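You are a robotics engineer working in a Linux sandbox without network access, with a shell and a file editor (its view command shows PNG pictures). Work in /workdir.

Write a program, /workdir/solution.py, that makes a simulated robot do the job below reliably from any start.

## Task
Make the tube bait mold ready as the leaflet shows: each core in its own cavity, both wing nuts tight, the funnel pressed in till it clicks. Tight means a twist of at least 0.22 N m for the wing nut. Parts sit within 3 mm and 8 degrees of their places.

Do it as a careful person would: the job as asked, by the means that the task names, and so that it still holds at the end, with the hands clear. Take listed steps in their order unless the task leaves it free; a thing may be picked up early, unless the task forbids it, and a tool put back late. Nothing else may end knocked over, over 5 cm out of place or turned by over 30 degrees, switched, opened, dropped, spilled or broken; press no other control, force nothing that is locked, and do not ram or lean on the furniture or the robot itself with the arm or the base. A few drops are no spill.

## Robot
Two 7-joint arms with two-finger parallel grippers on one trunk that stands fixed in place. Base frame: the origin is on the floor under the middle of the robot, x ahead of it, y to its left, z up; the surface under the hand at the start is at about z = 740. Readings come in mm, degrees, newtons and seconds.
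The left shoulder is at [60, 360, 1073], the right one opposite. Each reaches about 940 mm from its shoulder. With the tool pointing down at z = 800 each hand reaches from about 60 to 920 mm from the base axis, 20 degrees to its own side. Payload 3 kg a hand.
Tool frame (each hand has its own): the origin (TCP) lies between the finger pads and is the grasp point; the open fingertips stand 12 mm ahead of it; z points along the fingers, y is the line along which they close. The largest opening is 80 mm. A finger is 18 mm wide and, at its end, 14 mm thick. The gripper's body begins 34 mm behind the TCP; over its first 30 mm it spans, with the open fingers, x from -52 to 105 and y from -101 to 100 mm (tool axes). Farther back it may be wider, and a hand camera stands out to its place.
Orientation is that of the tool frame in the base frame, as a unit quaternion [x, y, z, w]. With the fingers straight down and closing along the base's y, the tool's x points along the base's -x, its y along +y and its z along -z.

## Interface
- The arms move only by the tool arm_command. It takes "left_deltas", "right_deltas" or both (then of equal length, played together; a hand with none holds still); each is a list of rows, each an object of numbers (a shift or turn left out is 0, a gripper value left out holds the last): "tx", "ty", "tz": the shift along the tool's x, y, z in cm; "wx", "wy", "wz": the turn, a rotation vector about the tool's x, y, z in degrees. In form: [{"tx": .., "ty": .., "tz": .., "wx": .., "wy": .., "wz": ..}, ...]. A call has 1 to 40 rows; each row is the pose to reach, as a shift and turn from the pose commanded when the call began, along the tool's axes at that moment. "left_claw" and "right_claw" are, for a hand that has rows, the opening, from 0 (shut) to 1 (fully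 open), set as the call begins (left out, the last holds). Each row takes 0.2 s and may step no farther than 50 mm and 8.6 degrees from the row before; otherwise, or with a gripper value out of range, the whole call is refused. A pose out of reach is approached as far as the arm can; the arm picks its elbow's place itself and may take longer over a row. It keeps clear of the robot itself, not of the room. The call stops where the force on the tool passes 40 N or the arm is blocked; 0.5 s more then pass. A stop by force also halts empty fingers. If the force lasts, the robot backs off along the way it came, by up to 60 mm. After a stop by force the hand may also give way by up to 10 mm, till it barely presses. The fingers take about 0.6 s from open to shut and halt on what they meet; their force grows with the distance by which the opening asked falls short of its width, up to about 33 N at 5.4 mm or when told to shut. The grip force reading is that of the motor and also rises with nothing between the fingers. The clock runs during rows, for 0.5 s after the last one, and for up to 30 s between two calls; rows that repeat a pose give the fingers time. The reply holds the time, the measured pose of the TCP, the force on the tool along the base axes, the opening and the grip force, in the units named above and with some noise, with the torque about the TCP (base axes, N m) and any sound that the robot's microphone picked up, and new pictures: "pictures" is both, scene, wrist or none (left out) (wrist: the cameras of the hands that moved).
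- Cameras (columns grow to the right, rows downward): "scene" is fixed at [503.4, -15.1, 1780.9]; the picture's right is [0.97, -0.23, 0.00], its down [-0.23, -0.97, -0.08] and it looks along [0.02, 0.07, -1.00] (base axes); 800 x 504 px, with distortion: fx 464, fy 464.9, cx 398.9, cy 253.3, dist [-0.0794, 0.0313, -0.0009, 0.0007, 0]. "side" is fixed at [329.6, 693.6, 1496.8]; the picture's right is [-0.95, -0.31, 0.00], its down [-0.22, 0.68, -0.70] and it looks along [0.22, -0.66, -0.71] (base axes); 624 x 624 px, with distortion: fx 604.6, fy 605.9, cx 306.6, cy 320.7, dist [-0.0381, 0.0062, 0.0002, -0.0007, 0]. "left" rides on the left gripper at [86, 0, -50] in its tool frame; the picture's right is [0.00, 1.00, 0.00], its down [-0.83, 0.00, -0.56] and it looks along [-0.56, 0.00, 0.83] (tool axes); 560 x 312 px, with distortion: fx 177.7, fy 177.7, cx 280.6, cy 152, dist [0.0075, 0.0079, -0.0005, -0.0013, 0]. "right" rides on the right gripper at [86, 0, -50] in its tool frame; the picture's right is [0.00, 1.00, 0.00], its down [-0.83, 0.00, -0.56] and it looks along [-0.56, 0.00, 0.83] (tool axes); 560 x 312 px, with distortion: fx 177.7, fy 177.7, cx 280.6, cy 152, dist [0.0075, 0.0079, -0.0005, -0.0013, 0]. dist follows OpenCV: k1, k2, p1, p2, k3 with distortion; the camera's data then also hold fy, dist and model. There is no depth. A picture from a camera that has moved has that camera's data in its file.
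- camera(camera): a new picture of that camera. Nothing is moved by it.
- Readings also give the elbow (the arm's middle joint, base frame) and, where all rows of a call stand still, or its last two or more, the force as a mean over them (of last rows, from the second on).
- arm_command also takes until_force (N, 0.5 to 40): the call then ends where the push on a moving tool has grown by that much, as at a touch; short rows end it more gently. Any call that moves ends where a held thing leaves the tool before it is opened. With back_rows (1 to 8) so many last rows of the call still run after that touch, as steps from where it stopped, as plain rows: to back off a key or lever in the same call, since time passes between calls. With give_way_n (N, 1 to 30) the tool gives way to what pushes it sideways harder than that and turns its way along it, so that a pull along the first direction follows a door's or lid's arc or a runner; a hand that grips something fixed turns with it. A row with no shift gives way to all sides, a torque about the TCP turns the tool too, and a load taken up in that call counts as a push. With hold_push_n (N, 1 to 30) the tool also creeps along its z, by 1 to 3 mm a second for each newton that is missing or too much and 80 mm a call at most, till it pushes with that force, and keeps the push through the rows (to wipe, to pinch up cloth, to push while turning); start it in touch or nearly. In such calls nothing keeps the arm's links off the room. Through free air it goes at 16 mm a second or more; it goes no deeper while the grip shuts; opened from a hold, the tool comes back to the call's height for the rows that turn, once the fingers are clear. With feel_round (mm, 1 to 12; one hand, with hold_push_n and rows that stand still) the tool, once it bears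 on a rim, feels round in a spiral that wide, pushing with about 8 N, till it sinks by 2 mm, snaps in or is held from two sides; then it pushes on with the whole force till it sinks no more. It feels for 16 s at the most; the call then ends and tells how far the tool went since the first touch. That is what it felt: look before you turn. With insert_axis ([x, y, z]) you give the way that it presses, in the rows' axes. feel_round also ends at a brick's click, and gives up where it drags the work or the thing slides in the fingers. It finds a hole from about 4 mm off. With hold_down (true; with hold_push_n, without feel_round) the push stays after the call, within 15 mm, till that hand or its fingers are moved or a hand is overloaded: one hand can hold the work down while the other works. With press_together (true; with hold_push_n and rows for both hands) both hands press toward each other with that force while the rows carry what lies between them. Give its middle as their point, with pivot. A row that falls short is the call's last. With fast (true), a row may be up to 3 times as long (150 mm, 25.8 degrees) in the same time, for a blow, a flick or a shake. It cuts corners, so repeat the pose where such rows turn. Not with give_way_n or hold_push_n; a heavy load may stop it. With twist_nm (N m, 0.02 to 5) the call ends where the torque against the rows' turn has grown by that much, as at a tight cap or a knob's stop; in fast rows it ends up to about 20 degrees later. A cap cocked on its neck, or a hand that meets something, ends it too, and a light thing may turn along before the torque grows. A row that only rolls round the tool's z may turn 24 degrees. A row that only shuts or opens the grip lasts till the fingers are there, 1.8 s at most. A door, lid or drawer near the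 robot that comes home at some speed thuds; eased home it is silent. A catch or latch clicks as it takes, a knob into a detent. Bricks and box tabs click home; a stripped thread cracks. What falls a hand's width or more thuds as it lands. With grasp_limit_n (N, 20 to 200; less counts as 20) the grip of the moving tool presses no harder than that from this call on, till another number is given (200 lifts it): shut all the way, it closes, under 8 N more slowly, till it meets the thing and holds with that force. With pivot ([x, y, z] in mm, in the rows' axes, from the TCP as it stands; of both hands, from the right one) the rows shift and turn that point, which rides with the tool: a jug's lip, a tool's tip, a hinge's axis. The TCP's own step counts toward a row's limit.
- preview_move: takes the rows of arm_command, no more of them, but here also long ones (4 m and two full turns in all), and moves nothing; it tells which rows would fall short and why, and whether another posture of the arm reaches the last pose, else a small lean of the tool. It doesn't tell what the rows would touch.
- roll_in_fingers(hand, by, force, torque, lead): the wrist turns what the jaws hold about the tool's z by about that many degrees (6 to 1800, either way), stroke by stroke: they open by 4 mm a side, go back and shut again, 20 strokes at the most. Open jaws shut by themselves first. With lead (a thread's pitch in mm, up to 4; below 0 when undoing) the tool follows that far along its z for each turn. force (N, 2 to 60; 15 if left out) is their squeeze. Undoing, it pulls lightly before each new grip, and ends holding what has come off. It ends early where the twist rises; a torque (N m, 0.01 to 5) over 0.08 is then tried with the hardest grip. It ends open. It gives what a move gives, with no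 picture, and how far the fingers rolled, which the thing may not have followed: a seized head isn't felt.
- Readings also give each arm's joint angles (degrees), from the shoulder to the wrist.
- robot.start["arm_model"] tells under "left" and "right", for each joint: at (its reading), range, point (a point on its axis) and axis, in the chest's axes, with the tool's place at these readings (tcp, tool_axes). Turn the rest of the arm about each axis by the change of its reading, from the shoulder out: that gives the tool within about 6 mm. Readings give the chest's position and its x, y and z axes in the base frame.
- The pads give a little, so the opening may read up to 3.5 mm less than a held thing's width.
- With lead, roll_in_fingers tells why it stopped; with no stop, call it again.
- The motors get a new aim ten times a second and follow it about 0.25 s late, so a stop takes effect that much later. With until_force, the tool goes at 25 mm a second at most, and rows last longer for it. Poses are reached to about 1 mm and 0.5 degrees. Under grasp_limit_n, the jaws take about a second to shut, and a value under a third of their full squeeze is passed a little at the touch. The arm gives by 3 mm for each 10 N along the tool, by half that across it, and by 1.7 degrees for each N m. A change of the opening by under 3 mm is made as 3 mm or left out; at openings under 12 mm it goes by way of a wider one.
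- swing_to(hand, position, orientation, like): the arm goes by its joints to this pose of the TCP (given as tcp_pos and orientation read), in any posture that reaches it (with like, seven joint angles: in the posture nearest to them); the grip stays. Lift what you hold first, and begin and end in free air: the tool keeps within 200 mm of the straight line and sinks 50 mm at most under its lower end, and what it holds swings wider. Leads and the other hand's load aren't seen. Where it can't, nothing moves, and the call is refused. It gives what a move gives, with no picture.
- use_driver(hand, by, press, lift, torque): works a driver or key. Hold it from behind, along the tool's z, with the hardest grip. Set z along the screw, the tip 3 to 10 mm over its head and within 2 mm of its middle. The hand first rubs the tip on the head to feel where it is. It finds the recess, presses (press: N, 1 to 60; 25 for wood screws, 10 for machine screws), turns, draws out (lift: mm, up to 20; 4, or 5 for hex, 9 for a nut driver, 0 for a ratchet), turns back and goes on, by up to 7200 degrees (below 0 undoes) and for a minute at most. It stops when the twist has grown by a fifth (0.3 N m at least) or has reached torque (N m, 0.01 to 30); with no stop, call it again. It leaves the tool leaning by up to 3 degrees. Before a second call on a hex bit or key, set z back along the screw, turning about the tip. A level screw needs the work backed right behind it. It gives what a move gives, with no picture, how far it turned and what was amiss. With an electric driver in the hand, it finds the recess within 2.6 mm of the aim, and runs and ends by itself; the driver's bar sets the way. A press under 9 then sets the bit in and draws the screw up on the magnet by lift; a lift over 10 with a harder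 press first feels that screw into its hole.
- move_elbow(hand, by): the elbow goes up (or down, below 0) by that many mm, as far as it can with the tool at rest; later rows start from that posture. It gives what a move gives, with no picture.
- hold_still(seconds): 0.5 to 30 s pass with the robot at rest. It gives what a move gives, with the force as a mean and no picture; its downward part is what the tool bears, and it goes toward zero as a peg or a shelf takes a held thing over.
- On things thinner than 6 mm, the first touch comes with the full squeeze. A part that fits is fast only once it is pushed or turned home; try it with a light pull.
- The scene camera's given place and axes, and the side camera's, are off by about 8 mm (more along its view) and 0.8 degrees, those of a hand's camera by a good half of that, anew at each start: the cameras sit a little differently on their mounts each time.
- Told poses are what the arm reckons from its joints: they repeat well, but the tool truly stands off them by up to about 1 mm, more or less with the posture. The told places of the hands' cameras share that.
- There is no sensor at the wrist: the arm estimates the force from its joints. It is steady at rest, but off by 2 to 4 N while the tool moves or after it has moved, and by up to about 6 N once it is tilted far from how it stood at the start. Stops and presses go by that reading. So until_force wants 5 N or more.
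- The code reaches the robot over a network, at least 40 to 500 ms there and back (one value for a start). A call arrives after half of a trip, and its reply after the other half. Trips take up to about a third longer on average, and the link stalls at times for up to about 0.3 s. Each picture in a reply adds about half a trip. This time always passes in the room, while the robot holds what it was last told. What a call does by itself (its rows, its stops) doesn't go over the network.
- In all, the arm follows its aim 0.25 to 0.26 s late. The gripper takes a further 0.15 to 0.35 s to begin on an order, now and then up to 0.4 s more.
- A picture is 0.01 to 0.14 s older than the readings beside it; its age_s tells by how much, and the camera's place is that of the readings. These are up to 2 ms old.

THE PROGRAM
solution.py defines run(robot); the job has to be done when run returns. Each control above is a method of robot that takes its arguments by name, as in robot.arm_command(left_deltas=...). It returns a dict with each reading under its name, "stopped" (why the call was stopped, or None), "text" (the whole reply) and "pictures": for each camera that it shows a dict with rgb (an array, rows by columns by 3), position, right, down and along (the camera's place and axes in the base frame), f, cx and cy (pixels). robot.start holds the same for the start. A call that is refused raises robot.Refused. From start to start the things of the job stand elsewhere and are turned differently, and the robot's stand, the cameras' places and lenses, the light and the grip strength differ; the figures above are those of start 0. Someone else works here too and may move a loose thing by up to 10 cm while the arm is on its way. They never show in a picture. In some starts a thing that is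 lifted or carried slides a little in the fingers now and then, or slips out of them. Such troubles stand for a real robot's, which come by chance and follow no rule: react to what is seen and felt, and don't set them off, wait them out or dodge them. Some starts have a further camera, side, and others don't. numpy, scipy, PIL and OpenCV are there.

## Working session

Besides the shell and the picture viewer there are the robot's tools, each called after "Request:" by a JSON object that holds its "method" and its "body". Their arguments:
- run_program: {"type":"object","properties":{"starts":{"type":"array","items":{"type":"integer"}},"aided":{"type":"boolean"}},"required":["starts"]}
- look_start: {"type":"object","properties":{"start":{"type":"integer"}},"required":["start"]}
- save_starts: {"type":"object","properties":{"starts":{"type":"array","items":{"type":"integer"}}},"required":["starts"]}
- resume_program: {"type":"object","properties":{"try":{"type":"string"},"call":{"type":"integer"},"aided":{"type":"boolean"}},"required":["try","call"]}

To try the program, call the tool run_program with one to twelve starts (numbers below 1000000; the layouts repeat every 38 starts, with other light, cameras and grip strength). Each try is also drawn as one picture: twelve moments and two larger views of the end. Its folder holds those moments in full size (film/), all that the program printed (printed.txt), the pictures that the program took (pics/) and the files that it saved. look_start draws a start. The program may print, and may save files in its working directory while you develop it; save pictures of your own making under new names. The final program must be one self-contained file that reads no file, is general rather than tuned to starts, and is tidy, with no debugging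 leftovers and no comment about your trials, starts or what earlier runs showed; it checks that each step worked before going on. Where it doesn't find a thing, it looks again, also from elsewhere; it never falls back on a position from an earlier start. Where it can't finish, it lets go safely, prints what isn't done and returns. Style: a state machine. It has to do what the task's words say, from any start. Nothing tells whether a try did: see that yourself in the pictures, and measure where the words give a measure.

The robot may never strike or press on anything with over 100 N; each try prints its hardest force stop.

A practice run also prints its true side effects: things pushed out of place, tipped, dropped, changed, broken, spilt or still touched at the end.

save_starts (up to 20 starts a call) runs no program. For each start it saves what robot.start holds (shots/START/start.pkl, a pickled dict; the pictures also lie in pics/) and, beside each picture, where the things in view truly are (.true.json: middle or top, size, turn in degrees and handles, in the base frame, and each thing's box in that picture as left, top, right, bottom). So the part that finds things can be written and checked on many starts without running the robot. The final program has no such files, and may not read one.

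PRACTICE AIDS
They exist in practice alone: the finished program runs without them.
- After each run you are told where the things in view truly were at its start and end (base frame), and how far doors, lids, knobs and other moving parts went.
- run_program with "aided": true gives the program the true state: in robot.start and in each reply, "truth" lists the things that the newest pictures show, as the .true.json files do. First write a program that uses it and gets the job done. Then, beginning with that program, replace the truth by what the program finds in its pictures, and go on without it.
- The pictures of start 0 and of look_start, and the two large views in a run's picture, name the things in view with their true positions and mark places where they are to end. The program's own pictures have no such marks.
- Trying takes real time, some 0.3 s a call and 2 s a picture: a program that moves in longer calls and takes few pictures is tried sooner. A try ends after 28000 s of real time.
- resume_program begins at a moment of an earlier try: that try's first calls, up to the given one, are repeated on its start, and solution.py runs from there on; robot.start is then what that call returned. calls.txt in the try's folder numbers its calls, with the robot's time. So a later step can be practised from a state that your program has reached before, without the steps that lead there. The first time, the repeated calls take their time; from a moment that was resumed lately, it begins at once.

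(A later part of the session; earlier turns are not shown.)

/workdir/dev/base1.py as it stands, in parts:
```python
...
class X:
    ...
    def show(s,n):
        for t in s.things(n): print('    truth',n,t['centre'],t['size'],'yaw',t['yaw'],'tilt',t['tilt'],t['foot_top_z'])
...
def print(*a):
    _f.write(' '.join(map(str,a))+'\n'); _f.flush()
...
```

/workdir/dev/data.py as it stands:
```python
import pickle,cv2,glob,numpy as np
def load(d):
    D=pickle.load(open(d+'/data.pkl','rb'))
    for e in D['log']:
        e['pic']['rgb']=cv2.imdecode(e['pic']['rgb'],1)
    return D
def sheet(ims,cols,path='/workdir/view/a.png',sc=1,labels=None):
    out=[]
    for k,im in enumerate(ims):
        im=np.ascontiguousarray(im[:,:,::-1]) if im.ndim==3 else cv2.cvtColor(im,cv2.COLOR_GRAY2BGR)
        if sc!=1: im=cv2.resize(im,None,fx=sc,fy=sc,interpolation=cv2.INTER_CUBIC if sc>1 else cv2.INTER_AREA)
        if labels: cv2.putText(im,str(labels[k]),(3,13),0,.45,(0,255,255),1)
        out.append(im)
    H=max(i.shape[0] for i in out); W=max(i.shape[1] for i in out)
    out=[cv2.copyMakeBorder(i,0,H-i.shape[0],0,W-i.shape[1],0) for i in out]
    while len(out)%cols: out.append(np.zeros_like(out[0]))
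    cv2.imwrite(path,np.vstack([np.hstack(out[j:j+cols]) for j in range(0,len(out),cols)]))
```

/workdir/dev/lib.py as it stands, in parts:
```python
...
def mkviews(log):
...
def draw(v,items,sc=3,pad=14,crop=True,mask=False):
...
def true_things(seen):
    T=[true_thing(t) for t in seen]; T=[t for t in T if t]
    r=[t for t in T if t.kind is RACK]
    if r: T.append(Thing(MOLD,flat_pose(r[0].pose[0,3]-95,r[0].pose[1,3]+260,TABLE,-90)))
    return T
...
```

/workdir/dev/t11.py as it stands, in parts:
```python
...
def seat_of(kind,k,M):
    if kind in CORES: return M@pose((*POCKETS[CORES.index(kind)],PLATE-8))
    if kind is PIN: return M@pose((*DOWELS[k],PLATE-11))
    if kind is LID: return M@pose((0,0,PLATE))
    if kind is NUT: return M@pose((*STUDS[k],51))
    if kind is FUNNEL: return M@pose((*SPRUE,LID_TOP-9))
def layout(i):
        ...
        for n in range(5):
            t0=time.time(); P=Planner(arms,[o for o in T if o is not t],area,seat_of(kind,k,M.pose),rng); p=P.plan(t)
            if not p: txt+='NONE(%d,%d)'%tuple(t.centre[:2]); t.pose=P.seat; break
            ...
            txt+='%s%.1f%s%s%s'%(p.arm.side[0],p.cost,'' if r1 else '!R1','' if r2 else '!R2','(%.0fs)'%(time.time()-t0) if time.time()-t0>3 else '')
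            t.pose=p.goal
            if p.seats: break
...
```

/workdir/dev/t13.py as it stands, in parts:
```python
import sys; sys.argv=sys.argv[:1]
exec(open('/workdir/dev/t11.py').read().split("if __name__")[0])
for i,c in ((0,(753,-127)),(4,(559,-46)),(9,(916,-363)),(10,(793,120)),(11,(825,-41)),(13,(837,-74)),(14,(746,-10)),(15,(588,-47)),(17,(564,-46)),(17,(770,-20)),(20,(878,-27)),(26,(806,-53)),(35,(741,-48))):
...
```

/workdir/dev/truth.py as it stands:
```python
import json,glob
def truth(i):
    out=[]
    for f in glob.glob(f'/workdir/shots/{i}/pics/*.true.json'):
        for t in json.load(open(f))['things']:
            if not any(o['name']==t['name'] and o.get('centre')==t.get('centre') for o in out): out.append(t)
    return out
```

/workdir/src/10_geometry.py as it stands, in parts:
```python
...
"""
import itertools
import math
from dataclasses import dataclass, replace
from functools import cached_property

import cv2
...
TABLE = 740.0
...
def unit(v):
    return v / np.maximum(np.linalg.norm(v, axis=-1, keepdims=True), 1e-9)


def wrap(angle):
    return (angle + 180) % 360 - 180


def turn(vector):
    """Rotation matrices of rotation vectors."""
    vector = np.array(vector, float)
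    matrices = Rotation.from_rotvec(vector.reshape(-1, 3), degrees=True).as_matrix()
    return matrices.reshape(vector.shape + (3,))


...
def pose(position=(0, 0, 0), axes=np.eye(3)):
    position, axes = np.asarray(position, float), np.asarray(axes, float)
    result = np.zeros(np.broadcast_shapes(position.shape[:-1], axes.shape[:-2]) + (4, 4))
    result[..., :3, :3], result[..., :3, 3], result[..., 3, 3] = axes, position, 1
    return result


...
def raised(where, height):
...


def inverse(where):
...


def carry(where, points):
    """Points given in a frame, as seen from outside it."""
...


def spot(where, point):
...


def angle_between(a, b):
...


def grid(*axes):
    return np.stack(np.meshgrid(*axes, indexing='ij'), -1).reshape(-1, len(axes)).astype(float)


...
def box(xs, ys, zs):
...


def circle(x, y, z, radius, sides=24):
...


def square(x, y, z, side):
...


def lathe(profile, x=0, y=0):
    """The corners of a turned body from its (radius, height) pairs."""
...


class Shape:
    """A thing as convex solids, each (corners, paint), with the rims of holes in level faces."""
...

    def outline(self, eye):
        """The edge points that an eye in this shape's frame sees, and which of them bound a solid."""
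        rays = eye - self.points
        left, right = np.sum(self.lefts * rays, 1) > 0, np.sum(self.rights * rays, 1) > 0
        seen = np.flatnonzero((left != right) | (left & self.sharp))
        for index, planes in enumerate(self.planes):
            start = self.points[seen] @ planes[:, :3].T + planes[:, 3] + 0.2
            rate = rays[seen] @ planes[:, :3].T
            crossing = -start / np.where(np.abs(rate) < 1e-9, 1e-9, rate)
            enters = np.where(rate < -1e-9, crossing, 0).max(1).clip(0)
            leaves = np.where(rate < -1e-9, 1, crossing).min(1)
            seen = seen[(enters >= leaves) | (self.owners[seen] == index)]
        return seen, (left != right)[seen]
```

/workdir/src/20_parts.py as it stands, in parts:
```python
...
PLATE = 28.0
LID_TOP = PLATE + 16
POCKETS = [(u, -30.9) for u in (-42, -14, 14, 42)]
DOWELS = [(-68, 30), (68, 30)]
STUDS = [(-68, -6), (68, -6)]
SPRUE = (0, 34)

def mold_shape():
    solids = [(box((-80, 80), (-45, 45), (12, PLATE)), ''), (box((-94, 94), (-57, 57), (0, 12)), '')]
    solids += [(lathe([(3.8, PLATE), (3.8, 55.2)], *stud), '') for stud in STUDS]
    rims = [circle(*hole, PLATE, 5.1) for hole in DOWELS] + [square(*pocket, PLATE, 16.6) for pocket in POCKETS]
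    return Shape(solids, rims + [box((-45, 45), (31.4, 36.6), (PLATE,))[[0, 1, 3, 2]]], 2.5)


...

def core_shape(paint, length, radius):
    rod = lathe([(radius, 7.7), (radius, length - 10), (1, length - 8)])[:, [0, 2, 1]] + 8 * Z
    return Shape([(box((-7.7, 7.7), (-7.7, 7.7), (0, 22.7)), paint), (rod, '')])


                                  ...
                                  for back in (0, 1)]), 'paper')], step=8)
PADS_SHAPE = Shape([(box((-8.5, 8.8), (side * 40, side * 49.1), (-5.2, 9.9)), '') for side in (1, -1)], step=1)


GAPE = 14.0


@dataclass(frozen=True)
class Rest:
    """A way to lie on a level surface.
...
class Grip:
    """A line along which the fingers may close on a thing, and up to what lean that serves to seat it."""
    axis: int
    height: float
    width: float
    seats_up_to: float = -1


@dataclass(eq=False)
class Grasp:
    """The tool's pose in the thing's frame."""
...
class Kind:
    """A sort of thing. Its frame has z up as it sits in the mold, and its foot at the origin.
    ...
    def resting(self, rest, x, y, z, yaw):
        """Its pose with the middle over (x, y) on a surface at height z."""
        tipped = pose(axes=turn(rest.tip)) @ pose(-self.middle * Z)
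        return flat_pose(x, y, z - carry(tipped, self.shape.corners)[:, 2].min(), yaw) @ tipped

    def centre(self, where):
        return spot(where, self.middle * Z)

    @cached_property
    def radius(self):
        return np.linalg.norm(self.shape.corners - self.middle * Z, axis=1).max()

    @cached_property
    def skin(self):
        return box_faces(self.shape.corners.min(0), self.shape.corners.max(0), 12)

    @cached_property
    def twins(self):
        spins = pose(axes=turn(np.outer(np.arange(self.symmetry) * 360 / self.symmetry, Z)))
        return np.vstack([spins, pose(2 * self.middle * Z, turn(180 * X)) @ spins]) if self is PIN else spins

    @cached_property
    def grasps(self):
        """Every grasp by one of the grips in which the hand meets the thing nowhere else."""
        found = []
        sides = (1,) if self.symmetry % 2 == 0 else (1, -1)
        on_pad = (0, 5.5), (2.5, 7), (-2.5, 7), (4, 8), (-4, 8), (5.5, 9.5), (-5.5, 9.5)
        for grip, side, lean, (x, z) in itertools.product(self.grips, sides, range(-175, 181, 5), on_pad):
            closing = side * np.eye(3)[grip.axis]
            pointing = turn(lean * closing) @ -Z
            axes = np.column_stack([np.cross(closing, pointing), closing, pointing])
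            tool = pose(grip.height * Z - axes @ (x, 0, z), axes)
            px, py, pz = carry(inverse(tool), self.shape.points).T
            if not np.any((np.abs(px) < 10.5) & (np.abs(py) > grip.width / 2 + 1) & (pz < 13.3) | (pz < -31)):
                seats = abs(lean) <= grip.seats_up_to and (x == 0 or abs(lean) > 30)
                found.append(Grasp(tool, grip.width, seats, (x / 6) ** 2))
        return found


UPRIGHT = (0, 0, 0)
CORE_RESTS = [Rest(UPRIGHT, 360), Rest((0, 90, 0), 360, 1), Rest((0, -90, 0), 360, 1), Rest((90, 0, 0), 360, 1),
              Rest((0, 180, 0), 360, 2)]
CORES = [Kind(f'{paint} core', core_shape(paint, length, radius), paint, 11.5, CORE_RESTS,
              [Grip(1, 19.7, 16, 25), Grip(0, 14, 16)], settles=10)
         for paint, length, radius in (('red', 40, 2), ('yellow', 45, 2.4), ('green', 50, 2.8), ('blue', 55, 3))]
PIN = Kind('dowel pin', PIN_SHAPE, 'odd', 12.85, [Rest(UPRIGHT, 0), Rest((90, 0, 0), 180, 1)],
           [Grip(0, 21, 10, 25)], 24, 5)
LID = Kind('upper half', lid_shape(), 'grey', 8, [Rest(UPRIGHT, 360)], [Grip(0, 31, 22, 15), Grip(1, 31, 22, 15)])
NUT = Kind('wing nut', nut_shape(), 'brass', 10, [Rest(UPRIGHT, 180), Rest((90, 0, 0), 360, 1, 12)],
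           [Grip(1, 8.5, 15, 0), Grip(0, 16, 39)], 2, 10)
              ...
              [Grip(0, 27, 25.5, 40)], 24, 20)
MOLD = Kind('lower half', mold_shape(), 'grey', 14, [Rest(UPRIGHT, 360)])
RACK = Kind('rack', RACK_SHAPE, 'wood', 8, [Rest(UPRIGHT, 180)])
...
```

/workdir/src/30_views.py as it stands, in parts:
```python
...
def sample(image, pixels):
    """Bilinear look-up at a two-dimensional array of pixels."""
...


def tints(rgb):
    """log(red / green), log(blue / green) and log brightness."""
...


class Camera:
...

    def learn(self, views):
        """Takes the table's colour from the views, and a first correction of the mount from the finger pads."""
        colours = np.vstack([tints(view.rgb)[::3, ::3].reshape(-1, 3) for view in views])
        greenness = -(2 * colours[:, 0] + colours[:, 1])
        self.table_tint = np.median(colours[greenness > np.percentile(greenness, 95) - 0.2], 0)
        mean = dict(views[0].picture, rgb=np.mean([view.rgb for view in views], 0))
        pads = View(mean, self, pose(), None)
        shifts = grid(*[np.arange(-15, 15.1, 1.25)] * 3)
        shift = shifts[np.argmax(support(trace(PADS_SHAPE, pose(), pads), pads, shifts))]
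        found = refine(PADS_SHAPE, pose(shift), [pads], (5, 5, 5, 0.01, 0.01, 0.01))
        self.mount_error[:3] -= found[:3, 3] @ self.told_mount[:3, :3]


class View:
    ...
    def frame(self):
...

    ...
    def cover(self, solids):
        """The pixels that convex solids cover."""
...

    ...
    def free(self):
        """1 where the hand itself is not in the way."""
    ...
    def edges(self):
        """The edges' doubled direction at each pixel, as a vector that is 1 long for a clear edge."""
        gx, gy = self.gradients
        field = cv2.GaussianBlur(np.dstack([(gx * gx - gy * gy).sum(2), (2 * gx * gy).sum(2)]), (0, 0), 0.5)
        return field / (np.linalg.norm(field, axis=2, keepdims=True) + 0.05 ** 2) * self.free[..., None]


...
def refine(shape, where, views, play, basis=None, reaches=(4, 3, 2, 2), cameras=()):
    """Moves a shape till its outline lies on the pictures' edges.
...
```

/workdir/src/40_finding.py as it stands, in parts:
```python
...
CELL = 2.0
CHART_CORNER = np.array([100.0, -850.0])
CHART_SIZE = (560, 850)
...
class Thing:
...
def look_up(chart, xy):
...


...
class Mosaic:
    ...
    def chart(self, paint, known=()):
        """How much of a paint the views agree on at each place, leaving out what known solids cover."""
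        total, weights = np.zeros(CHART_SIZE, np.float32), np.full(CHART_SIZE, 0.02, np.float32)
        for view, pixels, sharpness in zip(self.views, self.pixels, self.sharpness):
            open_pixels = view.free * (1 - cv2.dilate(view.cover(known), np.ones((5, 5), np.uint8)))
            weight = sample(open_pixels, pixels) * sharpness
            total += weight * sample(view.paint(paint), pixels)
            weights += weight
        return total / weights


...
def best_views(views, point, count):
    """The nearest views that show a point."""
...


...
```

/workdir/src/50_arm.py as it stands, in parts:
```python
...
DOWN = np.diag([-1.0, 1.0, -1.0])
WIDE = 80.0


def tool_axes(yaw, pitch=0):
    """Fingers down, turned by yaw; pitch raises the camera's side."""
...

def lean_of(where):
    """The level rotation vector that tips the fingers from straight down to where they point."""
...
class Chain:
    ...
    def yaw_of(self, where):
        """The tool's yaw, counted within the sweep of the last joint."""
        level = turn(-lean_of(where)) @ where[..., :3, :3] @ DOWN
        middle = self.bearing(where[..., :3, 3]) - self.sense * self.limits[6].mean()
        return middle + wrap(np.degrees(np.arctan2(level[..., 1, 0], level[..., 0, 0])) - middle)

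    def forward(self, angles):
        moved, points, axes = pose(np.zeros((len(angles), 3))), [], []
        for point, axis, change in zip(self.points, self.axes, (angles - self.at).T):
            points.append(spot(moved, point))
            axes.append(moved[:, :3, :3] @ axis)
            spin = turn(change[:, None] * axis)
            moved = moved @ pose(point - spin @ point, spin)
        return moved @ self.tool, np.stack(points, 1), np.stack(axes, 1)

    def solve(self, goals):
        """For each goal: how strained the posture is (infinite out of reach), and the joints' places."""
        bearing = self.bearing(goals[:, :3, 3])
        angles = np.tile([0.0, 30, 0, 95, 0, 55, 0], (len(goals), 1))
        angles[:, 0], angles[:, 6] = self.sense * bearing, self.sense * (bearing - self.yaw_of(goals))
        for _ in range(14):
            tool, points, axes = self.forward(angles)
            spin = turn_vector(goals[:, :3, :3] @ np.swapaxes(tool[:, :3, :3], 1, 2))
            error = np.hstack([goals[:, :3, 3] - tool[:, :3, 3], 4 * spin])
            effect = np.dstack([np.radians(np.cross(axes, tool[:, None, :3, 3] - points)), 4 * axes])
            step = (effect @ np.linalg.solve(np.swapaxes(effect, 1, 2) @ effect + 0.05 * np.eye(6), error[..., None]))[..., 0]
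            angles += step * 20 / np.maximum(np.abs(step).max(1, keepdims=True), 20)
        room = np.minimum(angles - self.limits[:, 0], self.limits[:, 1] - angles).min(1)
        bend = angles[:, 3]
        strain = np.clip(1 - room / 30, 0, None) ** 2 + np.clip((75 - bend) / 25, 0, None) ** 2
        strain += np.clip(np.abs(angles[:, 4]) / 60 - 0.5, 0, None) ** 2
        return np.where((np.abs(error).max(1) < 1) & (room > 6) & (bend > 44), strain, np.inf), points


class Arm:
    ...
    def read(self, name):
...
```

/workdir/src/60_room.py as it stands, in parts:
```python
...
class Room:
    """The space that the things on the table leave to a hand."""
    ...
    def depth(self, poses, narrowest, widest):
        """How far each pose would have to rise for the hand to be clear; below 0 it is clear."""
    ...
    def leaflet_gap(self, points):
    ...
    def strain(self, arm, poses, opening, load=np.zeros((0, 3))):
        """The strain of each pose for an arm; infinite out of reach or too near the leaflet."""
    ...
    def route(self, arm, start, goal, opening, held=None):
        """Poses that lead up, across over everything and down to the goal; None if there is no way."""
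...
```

View /workdir/view/a.png

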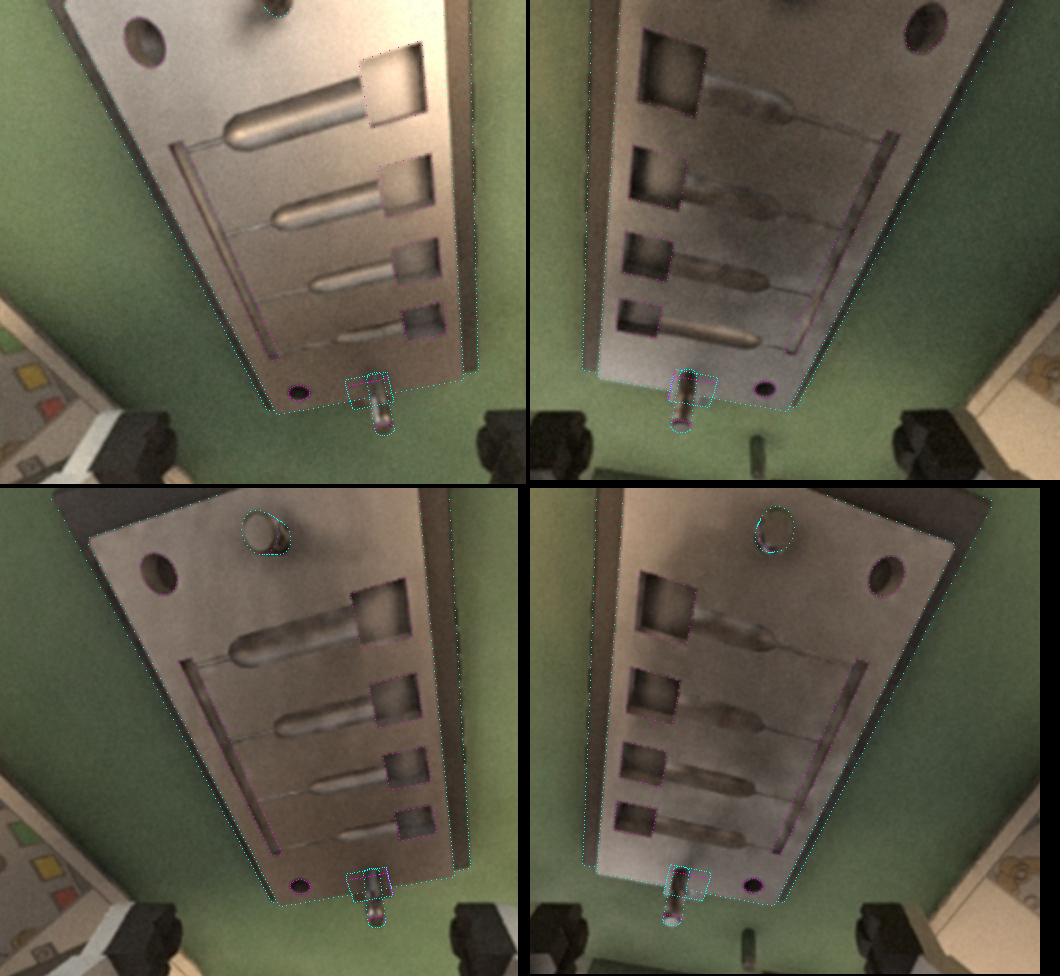

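```bash
cd /workdir && python3 - <<'E'
exec(open('/workdir/dev/lib.py').read())
ims=[]
for st in (3,9,1,20):
  D=load(f'runs/016_start{st}'); cams,V=mkviews(D['log']); TT=true_things(D['seen']); M=[t for t in TT if t.kind is MOLD][0]
  for h,c in cams.items():
    W=[v for v in V if v.hand==h and v.tag in('survey','cal')]; c.learn(W)
    P=refine(MOLD.shape,M.pose,W,(5,5,1,.2,.2,2),cameras=[c],reaches=(6,4,3,2,2))
    for s in(1,-1):
      S=Shape([(box((s*94,s*114),(-12,12),(0,5)),'')]); p=spot(P,(s*104,0,3))
      for v in best_views([v for v in V if v.hand==h and s*spot(inverse(P),v.frame[:3,3])[0]>95],p,1):
        ims.append((np.linalg.norm(v.frame[:3,3]-p),draw(v,[(S,P)],sc=5,pad=12)))
ims=[i for d,i in sorted(ims,key=lambda a:a[0])][:8]
sheet(ims,4)
E
```

```text
(no output)
```

View /workdir/view/a.png

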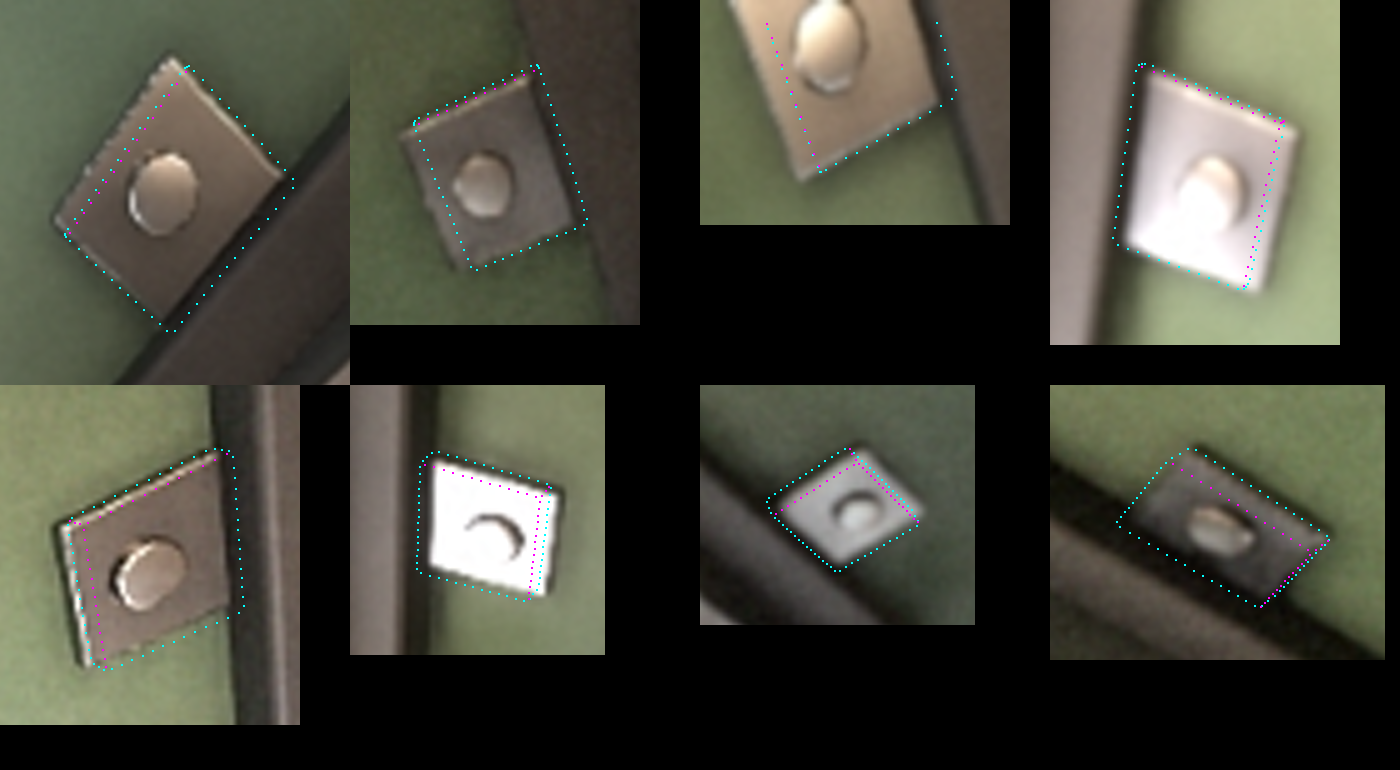

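```bash
cd /workdir && python3 - <<'E'
import re
def sub(f,a,b,n=1):
    s=open(f).read(); assert s.count(a)>=1,(f,a); open(f,'w').write(s.replace(a,b) if n==0 else s.replace(a,b,n))
f='src/10_geometry.py'
sub(f,"import itertools\n","import copy\nimport itertools\n")
sub(f,"from dataclasses import dataclass, replace\n","from dataclasses import dataclass, replace\nfrom enum import Enum, auto\n")
sub(f,'''def grid(*axes):''','''def heading(where):
    return np.degrees(np.arctan2(where[..., 1, 0], where[..., 0, 0]))


def spins(count):
    """Evenly spaced turns about z."""
    return pose(axes=turn(np.outer(np.arange(count) * 360 / count, Z)))


def grid(*axes):''')
sub(f,'''    def outline(self, eye):''','''    def above(self, level):
        """What shows of it when it is sunk so deep."""
        return Shape([(np.maximum(corners, (-np.inf, -np.inf, level)), paint)
                      for corners, paint in self.solids if corners[:, 2].max() > level + 1], step=1)

    def outline(self, eye):''')
f='src/20_parts.py'
s=open(f).read()
a=s.index('def mold_shape'); b=s.index('def core_shape')
s=s[:a]+'''def lid_parts(foot):
    knob = lathe([(8, 16), (11, 30), (11, 41), (9.5, 44.5), (6.5, 46)]) + foot * Z
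    top = foot + 16
    rims = [circle(*hole, top, 5.3) for hole in DOWELS] + [circle(*hole, top, 4.4) for hole in STUDS]
    rims += [circle(*SPRUE, top, 5)] + [square(*pocket, top, 17.6) for pocket in POCKETS]
    return knob, rims


def lid_shape():
    knob, rims = lid_parts(0)
    return Shape([(box((-80, 80), (-45, 45), (0, 16)), ''), (knob, 'knob')], rims, 2.5)


def mold_shape(closed):
    top = LID_TOP if closed else PLATE
    solids = [(box((-80, 80), (-45, 45), (12, top)), ''), (box((-94, 94), (-57, 57), (0, 12)), '')]
    solids += [(lathe([(3.8, top), (3.8, 55.2)], *stud), '') for stud in STUDS]
    for side in (1, -1):
        solids += [(box((94 * side, 116 * side), (-12, 12), (0, 3)), ''), (lathe([(4.5, 3), (4.5, 5.5)], 106 * side), '')]
    if closed:
        knob, rims = lid_parts(PLATE)
        return Shape(solids + [(knob, 'knob')], rims, 2.5)
    rims = [circle(*hole, PLATE, 5.1) for hole in DOWELS] + [square(*pocket, PLATE, 16.6) for pocket in POCKETS]
    return Shape(solids, rims + [box((-45, 45), (31.4, 36.6), (PLATE,))[[0, 1, 3, 2]]], 2.5)


'''+s[b:]
a=s.index('    @cached_property\n    def twins'); b=s.index('UPRIGHT = ')
s=s[:a]+'''    @cached_property
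    def twins(self):
        turns = spins(self.symmetry)
        return np.vstack([turns, pose(2 * self.middle * Z, turn(180 * X)) @ turns]) if self is PIN else turns

    @cached_property
    def grasps(self):
        """Every grasp by one of its grips."""
        found = []
        for grip, side in itertools.product(self.grips, (1,) if self.symmetry % 2 == 0 else (1, -1)):
            closing = side * np.eye(3)[grip.axis]
            for tool, lean, cost in self.pinches(grip.height * Z, closing, -Z, grip.width, range(-175, 181, 5)):
                seats = abs(lean) <= grip.seats_up_to and (not cost or abs(lean) > 30)
                found.append(Grasp(tool, grip.width, cost, seats))
        return found

    def loose_grasps(self, where):
        """Grasps from all round. They only serve to shift the thing, as it may turn in the closing fingers."""
        found, down, offsets = [], -where[2, :3], self.shape.points - self.middle * Z
        for closing in spins(24)[:, :3, 0] @ where[:3, :3]:
            band = offsets[np.abs(offsets @ np.cross(closing, down)) < 14] @ closing
            point, width = self.middle * Z + closing * (band.max() + band.min()) / 2, round(np.ptp(band))
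            if width < 50:
                found += [Grasp(tool, width, cost + width / 20, loose=True)
                          for tool, _, cost in self.pinches(point, closing, down, width, range(-40, 41, 10))]
        return found

    def pinches(self, point, closing, down, width, leans):
        """Tool poses that pinch it at a point and meet it nowhere else, each with its lean and a cost."""
        for lean, (x, z) in itertools.product(leans, ON_PAD):
            pointing = turn(lean * closing) @ down
            axes = np.column_stack([np.cross(closing, pointing), closing, pointing])
            tool = pose(point - axes @ (x, 0, z), axes)
            px, py, pz = carry(inverse(tool), self.shape.points).T
            if not np.any((np.abs(px) < 10.5) & (np.abs(py) > width / 2 + 1) & (pz < 13.3) | (pz < -31)):
                yield tool, lean, ((z - ON_PAD[0][1]) / 4) ** 2


'''+s[b:]
s=s.replace('''GAPE = 14.0
''','''GAPE = 14.0
ON_PAD = (0, 5.5), (0, 8), (2.5, 7), (-2.5, 7), (4, 8), (-4, 8), (5.5, 9.5), (-5.5, 9.5)
''').replace('''    width: float
    seats: bool
    cost: float
''','''    width: float
    cost: float
    seats: bool = False
    loose: bool = False
''').replace("MOLD = Kind('lower half', mold_shape(), 'grey', 14, [Rest(UPRIGHT, 360)])","MOLD = Kind('lower half', mold_shape(False), 'grey', 14, [Rest(UPRIGHT, 360)])\nCLOSED_MOLD = Kind('closed mold', mold_shape(True), 'grey', 14, [Rest(UPRIGHT, 360)])")
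s=s.replace("PADS_SHAPE = Shape([(box((-8.5, 8.8), (side * 40, side * 49.1), (-5.2, 9.9)), '') for side in (1, -1)], step=1)\n\n\nGAPE","PADS_SHAPE = Shape([(box((-8.5, 8.8), (side * 40, side * 49.1), (-5.2, 9.9)), '') for side in (1, -1)], step=1)\n\nGAPE")
open(f,'w').write(s)

f='src/30_views.py'
s=open(f).read()
a=s.index('    def learn(self'); b=s.index('        mean = dict(views[0]')
s=s[:a]+'''    def learn_table(self, views):
        """Takes the greenest colour in the views as the table's."""
        colours = np.vstack([tints(view.rgb)[::3, ::3].reshape(-1, 3) for view in views])
        greenness = -(2 * colours[:, 0] + colours[:, 1])
        self.table_tint = np.median(colours[greenness > np.percentile(greenness, 95) - 0.2], 0)

    def learn_mount(self, views):
        """A first correction of the mount, from where the open fingers' pads show."""
        self.mount_error = np.zeros(6)
'''+s[b:]
s=s.replace("        self.mount_error[:3] -= found[:3, 3] @ self.told_mount[:3, :3]","        self.mount_error[:3] = -found[:3, 3] @ self.told_mount[:3, :3]")
s=s.replace('''    @cached_property
    def tint(self):''','''    def without(self, solids):
        """This view with the pixels left out that solids cover."""
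        other = copy.copy(self)
        other.free = self.free * (1 - cv2.dilate(self.cover(solids), np.ones((5, 5), np.uint8)))
        return other

    @cached_property
    def tint(self):''')
s=s.replace("        return field / (np.linalg.norm(field, axis=2, keepdims=True) + 0.05 ** 2) * self.free[..., None]","        return field / (np.linalg.norm(field, axis=2, keepdims=True) + 0.05 ** 2) * self.free[..., None]")
open(f,'w').write(s)
sub('src/40_finding.py',"""            open_pixels = view.free * (1 - cv2.dilate(view.cover(known), np.ones((5, 5), np.uint8)))
            weight = sample(open_pixels, pixels) * sharpness""","""            weight = sample(view.without(known).free, pixels) * sharpness""")
sub('src/50_arm.py',"        return middle + wrap(np.degrees(np.arctan2(level[..., 1, 0], level[..., 0, 0])) - middle)","        return middle + wrap(heading(level) - middle)")
E
cat > src/70_plans.py <<'E'


# ---------------------------------------------------------------- plans

BACK_OFF = 35.0
MOVE_COST = 1.5


@dataclass
class Plan:
    """One move of a thing: by which arm and grasp, from which tool pose, to which pose of the thing."""
    arm: Arm
    grasp: Grasp
    pick: np.ndarray
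    cost: float
    goal: np.ndarray = None
    seats: bool = False


def awkwardness(room, arm, poses, grasps, limit=400):
    """How awkward each tool pose is with its grasp; infinite where it cannot be taken."""
    lean, slant = np.linalg.norm(lean_of(poses), axis=1), np.abs(poses[:, 2, 1])
    cost = np.where((lean < 53) & (slant < 0.34), (lean / 45) ** 2 + 2 * slant, np.inf)
    widths = np.array([grasp.width for grasp in grasps])
    for width in np.unique(widths):
        rows = np.flatnonzero((widths == width) & np.isfinite(cost))
        if len(rows):
            cost[rows] += np.where(room.depth(poses[rows], width, width + GAPE) < 0, 0, np.inf)
            cost[rows] += 0.5 * (room.depth(poses[rows], width, width + GAPE + 12) > 0)
    cost += [grasp.cost for grasp in grasps]
    rows = np.flatnonzero(np.isfinite(cost))
    rows = np.random.default_rng(0).permutation(rows)
    rows = rows[np.argsort(cost[rows] // 1.0, kind='stable')]
    cost[rows[limit:]] = np.inf
    rows = rows[:limit]
    for width in np.unique(widths[rows]):
        same = rows[widths[rows] == width]
        cost[same] += room.strain(arm, poses[same], width + GAPE)
        same = same[np.isfinite(cost[same])]
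        cost[same] += 0.3 * room.strain(arm, raised(poses[same], BACK_OFF + 10), width + GAPE)
    return cost


def easiest(room, arm, places, grasps):
    """For each grasp: the cost of the easiest of the places, and that place."""
    poses = places[:, None] @ np.array([grasp.tool for grasp in grasps])
    cost = awkwardness(room, arm, poses.reshape(-1, 4, 4), grasps * len(places)).reshape(len(places), -1)
    return cost.min(0), places[cost.argmin(0)]


def levelled(kind, where):
    """A lying nut rocks on its hub; it is grasped as if its wings lay level."""
    if kind is not NUT or abs(where[2, 2]) > 0.5:
        return where
    return where @ pose(axes=turn(-np.degrees(np.arctan(where[2, 0] / where[2, 1])) * Z))


def set_down_poses(kind, goals, tools):
    """The goals tipped a little toward an upright hand, no farther than the thing falls back by itself."""
    lean = lean_of(goals @ tools)
    ease = np.clip(np.linalg.norm(lean, axis=-1, keepdims=True) - 30, 0, kind.settles)
    tipped = pose(goals[..., :3, 3], turn(-unit(lean) * ease) @ goals[..., :3, :3])
    tipped[..., 2, 3] += (carry(goals, kind.shape.corners)[..., 2].min(-1)
                          - carry(tipped, kind.shape.corners)[..., 2].min(-1))
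    return tipped


class Planner:
    """Finds the next move that brings a thing to its seat, by way of the table where one move will not do."""

    def __init__(self, kind, arms, room, area, seat, rng):
        self.kind, self.arms, self.room, self.area, self.rng = kind, arms, room, area, rng
        self.seats = seat @ (spins(24) if kind is NUT else kind.twins)

    def plan(self, where, favourite=None, jitter=0.0):
        """The cheapest next move. It keeps to the favourite arm if it can; jitter varies the choice of grasp."""
        def bias(arm):
            return self.rng.uniform(0, jitter) + 1.2 * (favourite not in (None, arm))

        where, found = levelled(self.kind, where), []
        for moves in range(4):
            if not found or moves == found[0][0] + 1 and found[0][1].cost > MOVE_COST * moves:
                found += [(moves, plan) for plan in self.search(where, moves, bias)[:1]]
        if found:
            return min((plan for _, plan in found), key=lambda plan: plan.cost)
        picks = self.picks(where[None], self.kind.loose_grasps(where), bias)
        foot = carry(where, self.kind.shape.corners)[:, 2].min()
        shifts = self.stopovers(picks, [pose(np.append(-self.kind.centre(where)[:2], -foot)) @ where])
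        return next(filter(self.passable, sorted(shifts, key=lambda plan: plan.cost)), None)

    def search(self, where, moves, bias=lambda arm: 0):
        """The best first moves after which the thing is seated in so many more, costed with those."""
        kind = self.kind
        picks = self.picks(where @ kind.twins, [grasp for grasp in kind.grasps if moves or grasp.seats], bias)
        if not moves:
            plans = sorted(self.seatings(picks), key=lambda plan: plan.cost)
            return list(itertools.islice(filter(self.passable, plans[:12]), 1))
        attitudes = [kind.resting(rest, 0, 0, 0, 0) for rest in kind.rests if rest.moves == moves - 1]
        plans = sorted(self.stopovers(picks, attitudes), key=lambda plan: plan.cost)[:(12, 16, 4)[moves - 1]]
        whole = (replace(plan, cost=plan.cost + MOVE_COST + after.cost)
                 for plan in filter(self.passable, plans) for after in self.search(plan.goal, moves - 1)[:1])
        return sorted(itertools.islice(whole, 4 - moves), key=lambda plan: plan.cost)

    def passable(self, plan):
        """Whether the arm finds its way to the thing, and on with it."""
        put = raised(plan.goal @ plan.grasp.tool, BACK_OFF / 2)
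        held = Thing(self.kind, inverse(plan.grasp.tool))
        return (self.room.route(plan.arm, plan.pick, put, plan.grasp.width, held)
                and self.room.route(plan.arm, plan.arm.park, raised(plan.pick, BACK_OFF), plan.grasp.width + GAPE))

    def picks(self, places, grasps, bias):
        found = []
        for arm in self.arms if grasps else ():
            found += [Plan(arm, grasp, place @ grasp.tool, cost + bias(arm))
                      for grasp, cost, place in zip(grasps, *easiest(self.room, arm, places, grasps)) if np.isfinite(cost)]
        return found

    def seatings(self, picks):
        for arm in self.arms:
            own = [pick for pick in picks if pick.arm is arm]
            if own:
                costs, goals = easiest(self.room, arm, self.seats, [pick.grasp for pick in own])
                yield from (replace(pick, goal=goal, seats=True, cost=pick.cost + cost)
                            for pick, cost, goal in zip(own, costs, goals) if np.isfinite(cost))

    def free_places(self, origin):
        """Roomy places on the table, near the seat, the arms and where the thing comes from."""
        places = grid(*[np.arange(0, size, 5) for size in CHART_SIZE]) * CELL + CHART_CORNER
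        bare = cv2.distanceTransform((self.room.tops <= TABLE).astype(np.uint8), cv2.DIST_L2, 5) * CELL
        inland = cv2.distanceTransform(self.area, cv2.DIST_L2, 5) * CELL
        gap = np.minimum(look_up(bare, places), self.room.leaflet_gap(np.insert(places, 2, TABLE + 60, 1)) - 20)
        gap = np.minimum(gap, look_up(inland, places) * 1.5 - 40) - self.kind.radius
        reach = np.max([np.linalg.norm(places - arm.chain.shoulder[:2], axis=1) for arm in self.arms], 0)
        merit = np.minimum(gap, 100) - 0.12 * np.linalg.norm(places - origin[:2], axis=1)
        merit -= 0.3 * np.clip(reach - 720, 0, None) + 0.1 * np.linalg.norm(places - self.seats[0, :2, 3], axis=1)
        merit = np.where(gap > 12, merit + self.rng.uniform(0, 8, len(merit)), -np.inf)
        for _ in range(5):
            place = places[merit.argmax()]
            if np.isfinite(merit.max()):
                yield place
            merit[np.linalg.norm(places - place, axis=1) < 90] = -np.inf

    def stopovers(self, picks, attitudes):
        """For each roomy place, arm and attitude of the thing: the easiest ways to put it there."""
        if not picks:
            return
        for rank, place in enumerate(self.free_places(picks[0].pick[:3, 3])):
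            for arm, attitude in itertools.product(self.arms, attitudes):
                own = [pick for pick in picks if pick.arm is arm]
                if not own:
                    continue
                goals = np.repeat(pose(np.append(place, TABLE)) @ spins(12) @ attitude, len(own), 0)
                plans = own * 12
                tools = np.array([plan.grasp.tool for plan in plans])
                eased = set_down_poses(self.kind, goals, tools)
                costs = awkwardness(self.room, arm, eased @ tools, [plan.grasp for plan in plans], 200)
                costs += [plan.cost for plan in plans]
                costs += 0.25 * rank + angle_between(eased[:, :3, 2], goals[:, :3, 2]) / 20
                by_yaw = costs.reshape(12, -1)
                for row in sorted((third + by_yaw[third:third + 4].min(1).argmin() for third in (0, 4, 8))):
                    best = row * len(own) + by_yaw[row].argmin()
                    if np.isfinite(costs[best]):
                        yield replace(plans[best], goal=goals[best], cost=costs[best])
E
python3 - <<'E'
s=open('/workdir/dev/t11.py').read()
a=s.index("            t0=time.time(); P=Planner"); b=s.index("            t.pose=p.goal")
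s=s[:a]+"""            t0=time.time(); seat=seat_of(kind,k,M.pose); P=Planner(kind,arms,Room([o for o in T if o is not t]),area,seat,rng); p=P.plan(t.pose)
            if not p: txt+='NONE(%d,%d)'%tuple(t.centre[:2]); t.pose=seat; break
            txt+='%s%.1f%s%s'%(p.arm.side[0],p.cost,'L' if p.grasp.loose else '','(%.0fs)'%(time.time()-t0) if time.time()-t0>4 else '')
"""+s[b:]
s=s.replace("+35)","+60)")
open('/workdir/dev/t11.py','w').write(s)
E
export OMP_NUM_THREADS=1 OPENBLAS_NUM_THREADS=1; timeout 550 python3 dev/t11.py 0 2 3 4 5 6 7 8 9 10 11 12 13 14 15 16 17 18 > /tmp/a.txt 2>&1 &  timeout 550 python3 dev/t11.py 19 20 21 23 24 25 26 27 28 29 30 31 32 33 34 35 37 > /tmp/b.txt 2>&1; wait; cat /tmp/a.txt /tmp/b.txt | sed -E 's/ (red|yel|gre|blu|dow|upp):[lr]0\.[0-9]\b//g'
```

```text
0 win:r3.0Ll4.4l0.0 win:r6.2l4.4l0.0 fun:r2.8r1.3 16s
2 win:l5.9l4.4l0.0 win:l4.5l0.0 fun:r1.7 10s
3 blu:l1.5r0.0 win:l4.5r0.0 win:r6.0l4.4r0.0 fun:r1.4 12s
4 gre:l2.4l0.0 win:l4.5l0.0 win:l5.9l4.4r0.0 fun:r5.8r1.3 12s
5 win:l4.7l0.0 win:r4.5l0.0 fun:l1.3 7s
6 win:r4.5l0.0 win:r6.0l4.5r0.0 fun:r2.8r1.3 12s
7 win:r6.1l4.4l0.0 win:r4.4l0.0 fun:r2.2 9s
8 win:l4.4l0.0 win:r4.4l0.0 fun:r3.2r1.3 7s
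9 red:l1.9l0.0 dow:r1.0 win:r8.3r4.4r0.0 win:r4.5r0.0 fun:NONE(916,-363) 8s
10 yel:l1.2 dow:r1.5l0.0 win:l2.9Ll4.5l0.0 win:r4.4l0.0 fun:r2.9r1.3 11s
11 yel:l2.8l0.0 dow:r4.1r0.0 win:r4.8l0.0 win:l4.5r0.0 fun:r6.5Ll1.3 10s
12 win:l4.6r0.0 win:l4.5l0.0 fun:r1.3 6s
13 yel:l2.1l0.0 win:l4.7l0.0 win:r6.0r4.4r0.0 fun:r4.5r1.3 9s
14 win:r4.4l0.0 win:r3.7Lr4.4l0.0 fun:l1.4 7s
15 win:l3.2Ll4.4l0.0 win:r6.2r4.4r0.0 fun:l5.3l1.3 10s
16 win:r5.6l0.0 win:r5.2r0.0 fun:r1.3 6s
17 win:r7.0r4.4r0.0 win:l2.8Ll5.0r0.0 fun:r3.9Ll1.3 12s
18 yel:l1.7l0.0 dow:r1.2 win:l4.6l0.0 win:r4.8l0.0 fun:r2.9r1.3 7s
19 blu:l1.0 dow:r1.6l0.1 win:l6.2l4.4l0.0 win:l4.9r0.4 fun:r2.3 12s
20 blu:l3.3r0.0 win:NONE(878,-27) win:r6.0r4.4r0.0 fun:r4.0Lr1.3 10s
21 yel:r1.7r0.0 win:r4.6r0.0 win:l6.2r4.4l0.0 fun:r2.9l1.4 13s
23 red:l1.6l0.0 win:r6.7r4.4r0.0 win:r4.5r0.0 fun:r3.9r1.3 12s
24 yel:l1.6l0.0 win:l4.4r0.0 win:l4.4l0.0 fun:r5.1r1.3 10s
25 gre:r2.0l0.0 win:r4.4r0.0 win:l4.6l0.0 fun:r2.8r1.3 8s
26 dow:r1.0 win:l6.0r4.5l0.0 win:r4.4Ll4.5r0.0 fun:r1.7 11s
27 win:r5.6l0.0 win:r5.9r4.4l0.0 fun:r1.3 8s
28 win:l6.2r4.4l0.0 win:r4.7l0.0 fun:r1.3 8s
29 win:l5.9l4.4l0.0 win:r4.4r0.0 fun:r2.2 9s
30 win:l5.7l0.0 win:r4.4l0.0 fun:r1.3 6s
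31 red:r2.5l0.0 win:l4.5l0.0 win:r9.5l4.5l0.0 fun:r1.3 8s
32 win:r4.4l0.0 win:l4.5l0.0 fun:r1.3 6s
33 win:l4.4r0.0 win:l4.4l0.0 fun:r3.0r1.3 8s
34 win:l4.9r0.0 win:r6.1l4.5r0.0 fun:l1.3 8s
35 dow:l1.3 win:r4.4l0.0 win:r2.4Lr4.6l0.0 fun:l1.3 6s
37 dow:r4.3l0.0 win:r4.5l0.0 win:r5.9r4.5l0.0 fun:r1.3 11s
```

```bash
cd /workdir && cat > dev/t14.py <<'E'
import sys; sys.argv=sys.argv[:1]
exec(open('/workdir/dev/t11.py').read().split("if __name__")[0])
s=pickle.load(open(f'shots/9/start.pkl','rb')); robot=types.SimpleNamespace(start=s)
arms=[Arm(robot,h) for h in('left','right')]; arm=arms[1]
r=np.arange(700,1000,5.)
for yaw,sg in((0,-1),(180,1)):
  for z in(752,800,830):
    out=[]
    for lean in(0,10,20,30,40,50):
        P=pose(np.column_stack([60+r,-360+0*r,z+0*r]),tool_axes(yaw,sg*lean)); st=arm.chain.solve(P)[0]; out.append(r[np.isfinite(st)].max(initial=0))
    print(yaw,z,out)
for i,c in((9,(916,-363)),(20,(878,-27))):
    T,M,area=layout(i); t=min(T,key=lambda t:np.linalg.norm(t.centre[:2]-c)); room=Room([o for o in T if o.kind in(MOLD,RACK,LEAFLET)])
    P=Planner(t.kind,arms,room,area,seat_of(t.kind,0,M.pose),np.random.default_rng(0))
    G=t.kind.loose_grasps(t.pose); pk=P.picks(t.pose[None],G,lambda a:0); print(len(G),len(pk),[round(p.cost,1) for p in pk][:10],[l.pose[:2,3] for l in room.leaflets])
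    po=t.pose@np.array([g.tool for g in G]); free=np.array([room.depth(p[None],g.width,g.width+GAPE)[0]<0 for p,g in zip(po,G)]); print(free.sum(),np.isfinite(arm.chain.solve(po[free])[0]).sum(),np.isfinite(arm.chain.solve(raised(po[free],45))[0]).sum(),np.isfinite(room.strain(arm,po[free],50)).sum())
for st in(9,20): print([t for t in load(f'runs/016_start{st}')['seen'] if 'leaf' in t['name']])
E
python3 dev/t14.py
```

```text
0 752 [np.float64(790.0), np.float64(820.0), np.float64(845.0), np.float64(865.0), np.float64(875.0), np.float64(875.0)]
0 800 [np.float64(795.0), np.float64(825.0), np.float64(855.0), np.float64(875.0), np.float64(890.0), np.float64(895.0)]
0 830 [np.float64(795.0), np.float64(830.0), np.float64(860.0), np.float64(880.0), np.float64(895.0), np.float64(900.0)]
180 752 [np.float64(790.0), np.float64(820.0), np.float64(845.0), np.float64(865.0), np.float64(875.0), np.float64(875.0)]
180 800 [np.float64(795.0), np.float64(825.0), np.float64(855.0), np.float64(875.0), np.float64(890.0), np.float64(895.0)]
180 830 [np.float64(795.0), np.float64(830.0), np.float64(860.0), np.float64(880.0), np.float64(895.0), np.float64(900.0)]
1728 0 [] [array([902.88, -40.  ])]
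1400 36 81 24
1728 0 [] [array([938.23, -40.  ])]
857 0 4 0
[{'name': 'mold leaflet', 'centre': [993.0, -43.0, 873.0], 'size': [420.0, 193.0, 265.0], 'yaw': -90.0, 'tilt': 0, 'foot_top_z': [740.0, 1005.0]}]
[{'name': 'mold leaflet', 'centre': [1047.0, 54.0, 873.0], 'size': [420.0, 193.0, 265.0], 'yaw': -84.0, 'tilt': 0, 'foot_top_z': [740.0, 1005.0]}]
```

```bash
cd /workdir && python3 - <<'E'
def sub(f,a,b,n=1):
    s=open(f).read(); assert s.count(a)>=1,(f,a); open(f,'w').write(s.replace(a,b) if n==0 else s.replace(a,b,n))
f='src/50_arm.py'
sub(f,'''    def forward(self, angles):''','''    def stretch(self, goals):
        """The share of their length to which upper arm and forearm have to stretch."""
        elbow, wrist = self.points[3:5]
        hand, shoulder = spot(inverse(self.tool), wrist), spot(inverse(goals), self.shoulder)
        across = np.linalg.norm(shoulder[..., :2], axis=-1) - np.linalg.norm(hand[:2])
        return np.hypot(across, shoulder[..., 2] - hand[2]) / (math.dist(self.shoulder, elbow) + math.dist(elbow, wrist))

    def forward(self, angles):''')
sub(f,'''        bend = angles[:, 3]
        strain = np.clip(1 - room / 30, 0, None) ** 2 + np.clip((75 - bend) / 25, 0, None) ** 2
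''','''        stretch = self.stretch(goals)
        strain = np.clip(1 - room / 30, 0, None) ** 2 + 3 * np.clip((stretch - 0.9) * 10, 0, None) ** 4
''')
sub(f,"(np.abs(error).max(1) < 1) & (room > 6) & (bend > 44)","(np.abs(error).max(1) < 4) & (room > 6) & (stretch < FULL_STRETCH)")
sub(f,"WIDE = 80.0\n","WIDE = 80.0\nFULL_STRETCH = 0.996\n")
f='src/70_plans.py'
sub(f,"    cost = np.where((lean < 53) & (slant < 0.34), (lean","    possible = (lean < 53) & (slant < 0.34) & (arm.chain.stretch(poses) < FULL_STRETCH)\n    cost = np.where(possible, (lean")
f='src/20_parts.py'
s=open(f).read()
a=s.index("        for closing in spins(24)"); b=s.index("    def pinches")
s=s[:a]+'''        for closing, aside in itertools.product(spins(24)[:, :3, 0] @ where[:3, :3], (0, 8, -8)):
            across = np.cross(closing, down)
            band = offsets[np.abs(offsets @ across - aside) < 14] @ closing
            if np.max(offsets @ across * np.sign(aside)) >= 1.5 * abs(aside) and np.ptp(band) < 50:
                point = self.middle * Z + across * aside + closing * (band.max() + band.min()) / 2
                width = round(np.ptp(band))
                found += [Grasp(tool, width, cost + width / 20 + abs(aside) / 8, loose=True)
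                          for tool, _, cost in self.pinches(point, closing, down, width, range(-48, 49, 12))]
        return found

'''+s[b:]
open(f,'w').write(s)
E
python3 dev/t14.py | sed 's/np.float64//g'; export OMP_NUM_THREADS=1 OPENBLAS_NUM_THREADS=1; python3 dev/t11.py 9 20 11 17 | sed -E 's/ (red|yel|gre|blu|dow|upp):[lr]0\.[0-9]\b//g'
```

```text
0 752 [(795.0), (825.0), (850.0), (870.0), (880.0), (880.0)]
0 800 [(800.0), (830.0), (860.0), (880.0), (895.0), (900.0)]
0 830 [(800.0), (835.0), (865.0), (885.0), (900.0), (905.0)]
180 752 [(795.0), (825.0), (850.0), (870.0), (880.0), (880.0)]
180 800 [(800.0), (830.0), (860.0), (880.0), (895.0), (900.0)]
180 830 [(800.0), (835.0), (865.0), (885.0), (900.0), (905.0)]
4734 193 [(5.7), (5.9), (5.4), (5.4), (5.6), (5.5), (5.7), (5.8), (5.3), (6.1)] [array([902.88, -40.  ])]
3402 253 328 193
4634 7 [(6.1), (6.5), (7.5), (6.0), (6.5), (6.0), (6.6)] [array([938.23, -40.  ])]
2078 7 22 7
[{'name': 'mold leaflet', 'centre': [993.0, -43.0, 873.0], 'size': [420.0, 193.0, 265.0], 'yaw': -90.0, 'tilt': 0, 'foot_top_z': [740.0, 1005.0]}]
[{'name': 'mold leaflet', 'centre': [1047.0, 54.0, 873.0], 'size': [420.0, 193.0, 265.0], 'yaw': -84.0, 'tilt': 0, 'foot_top_z': [740.0, 1005.0]}]
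9 red:l1.8r0.0 win:r8.4r4.4r0.0 win:r4.6r0.0 fun:r6.0Lr1.3 10s
20 blu:l3.3r0.2 win:r11.9Ll4.4r0.0 win:r6.0r4.4r0.0 fun:r4.6Lr1.3 10s
11 yel:l2.8l0.0 dow:r3.9r0.0 win:r4.8l0.0 win:l4.5r0.0 fun:r4.9Lr2.8l1.3 11s
17 win:r6.9r4.4r0.0 win:r2.8Lr4.4r0.0 fun:r7.1l1.3 12s
```

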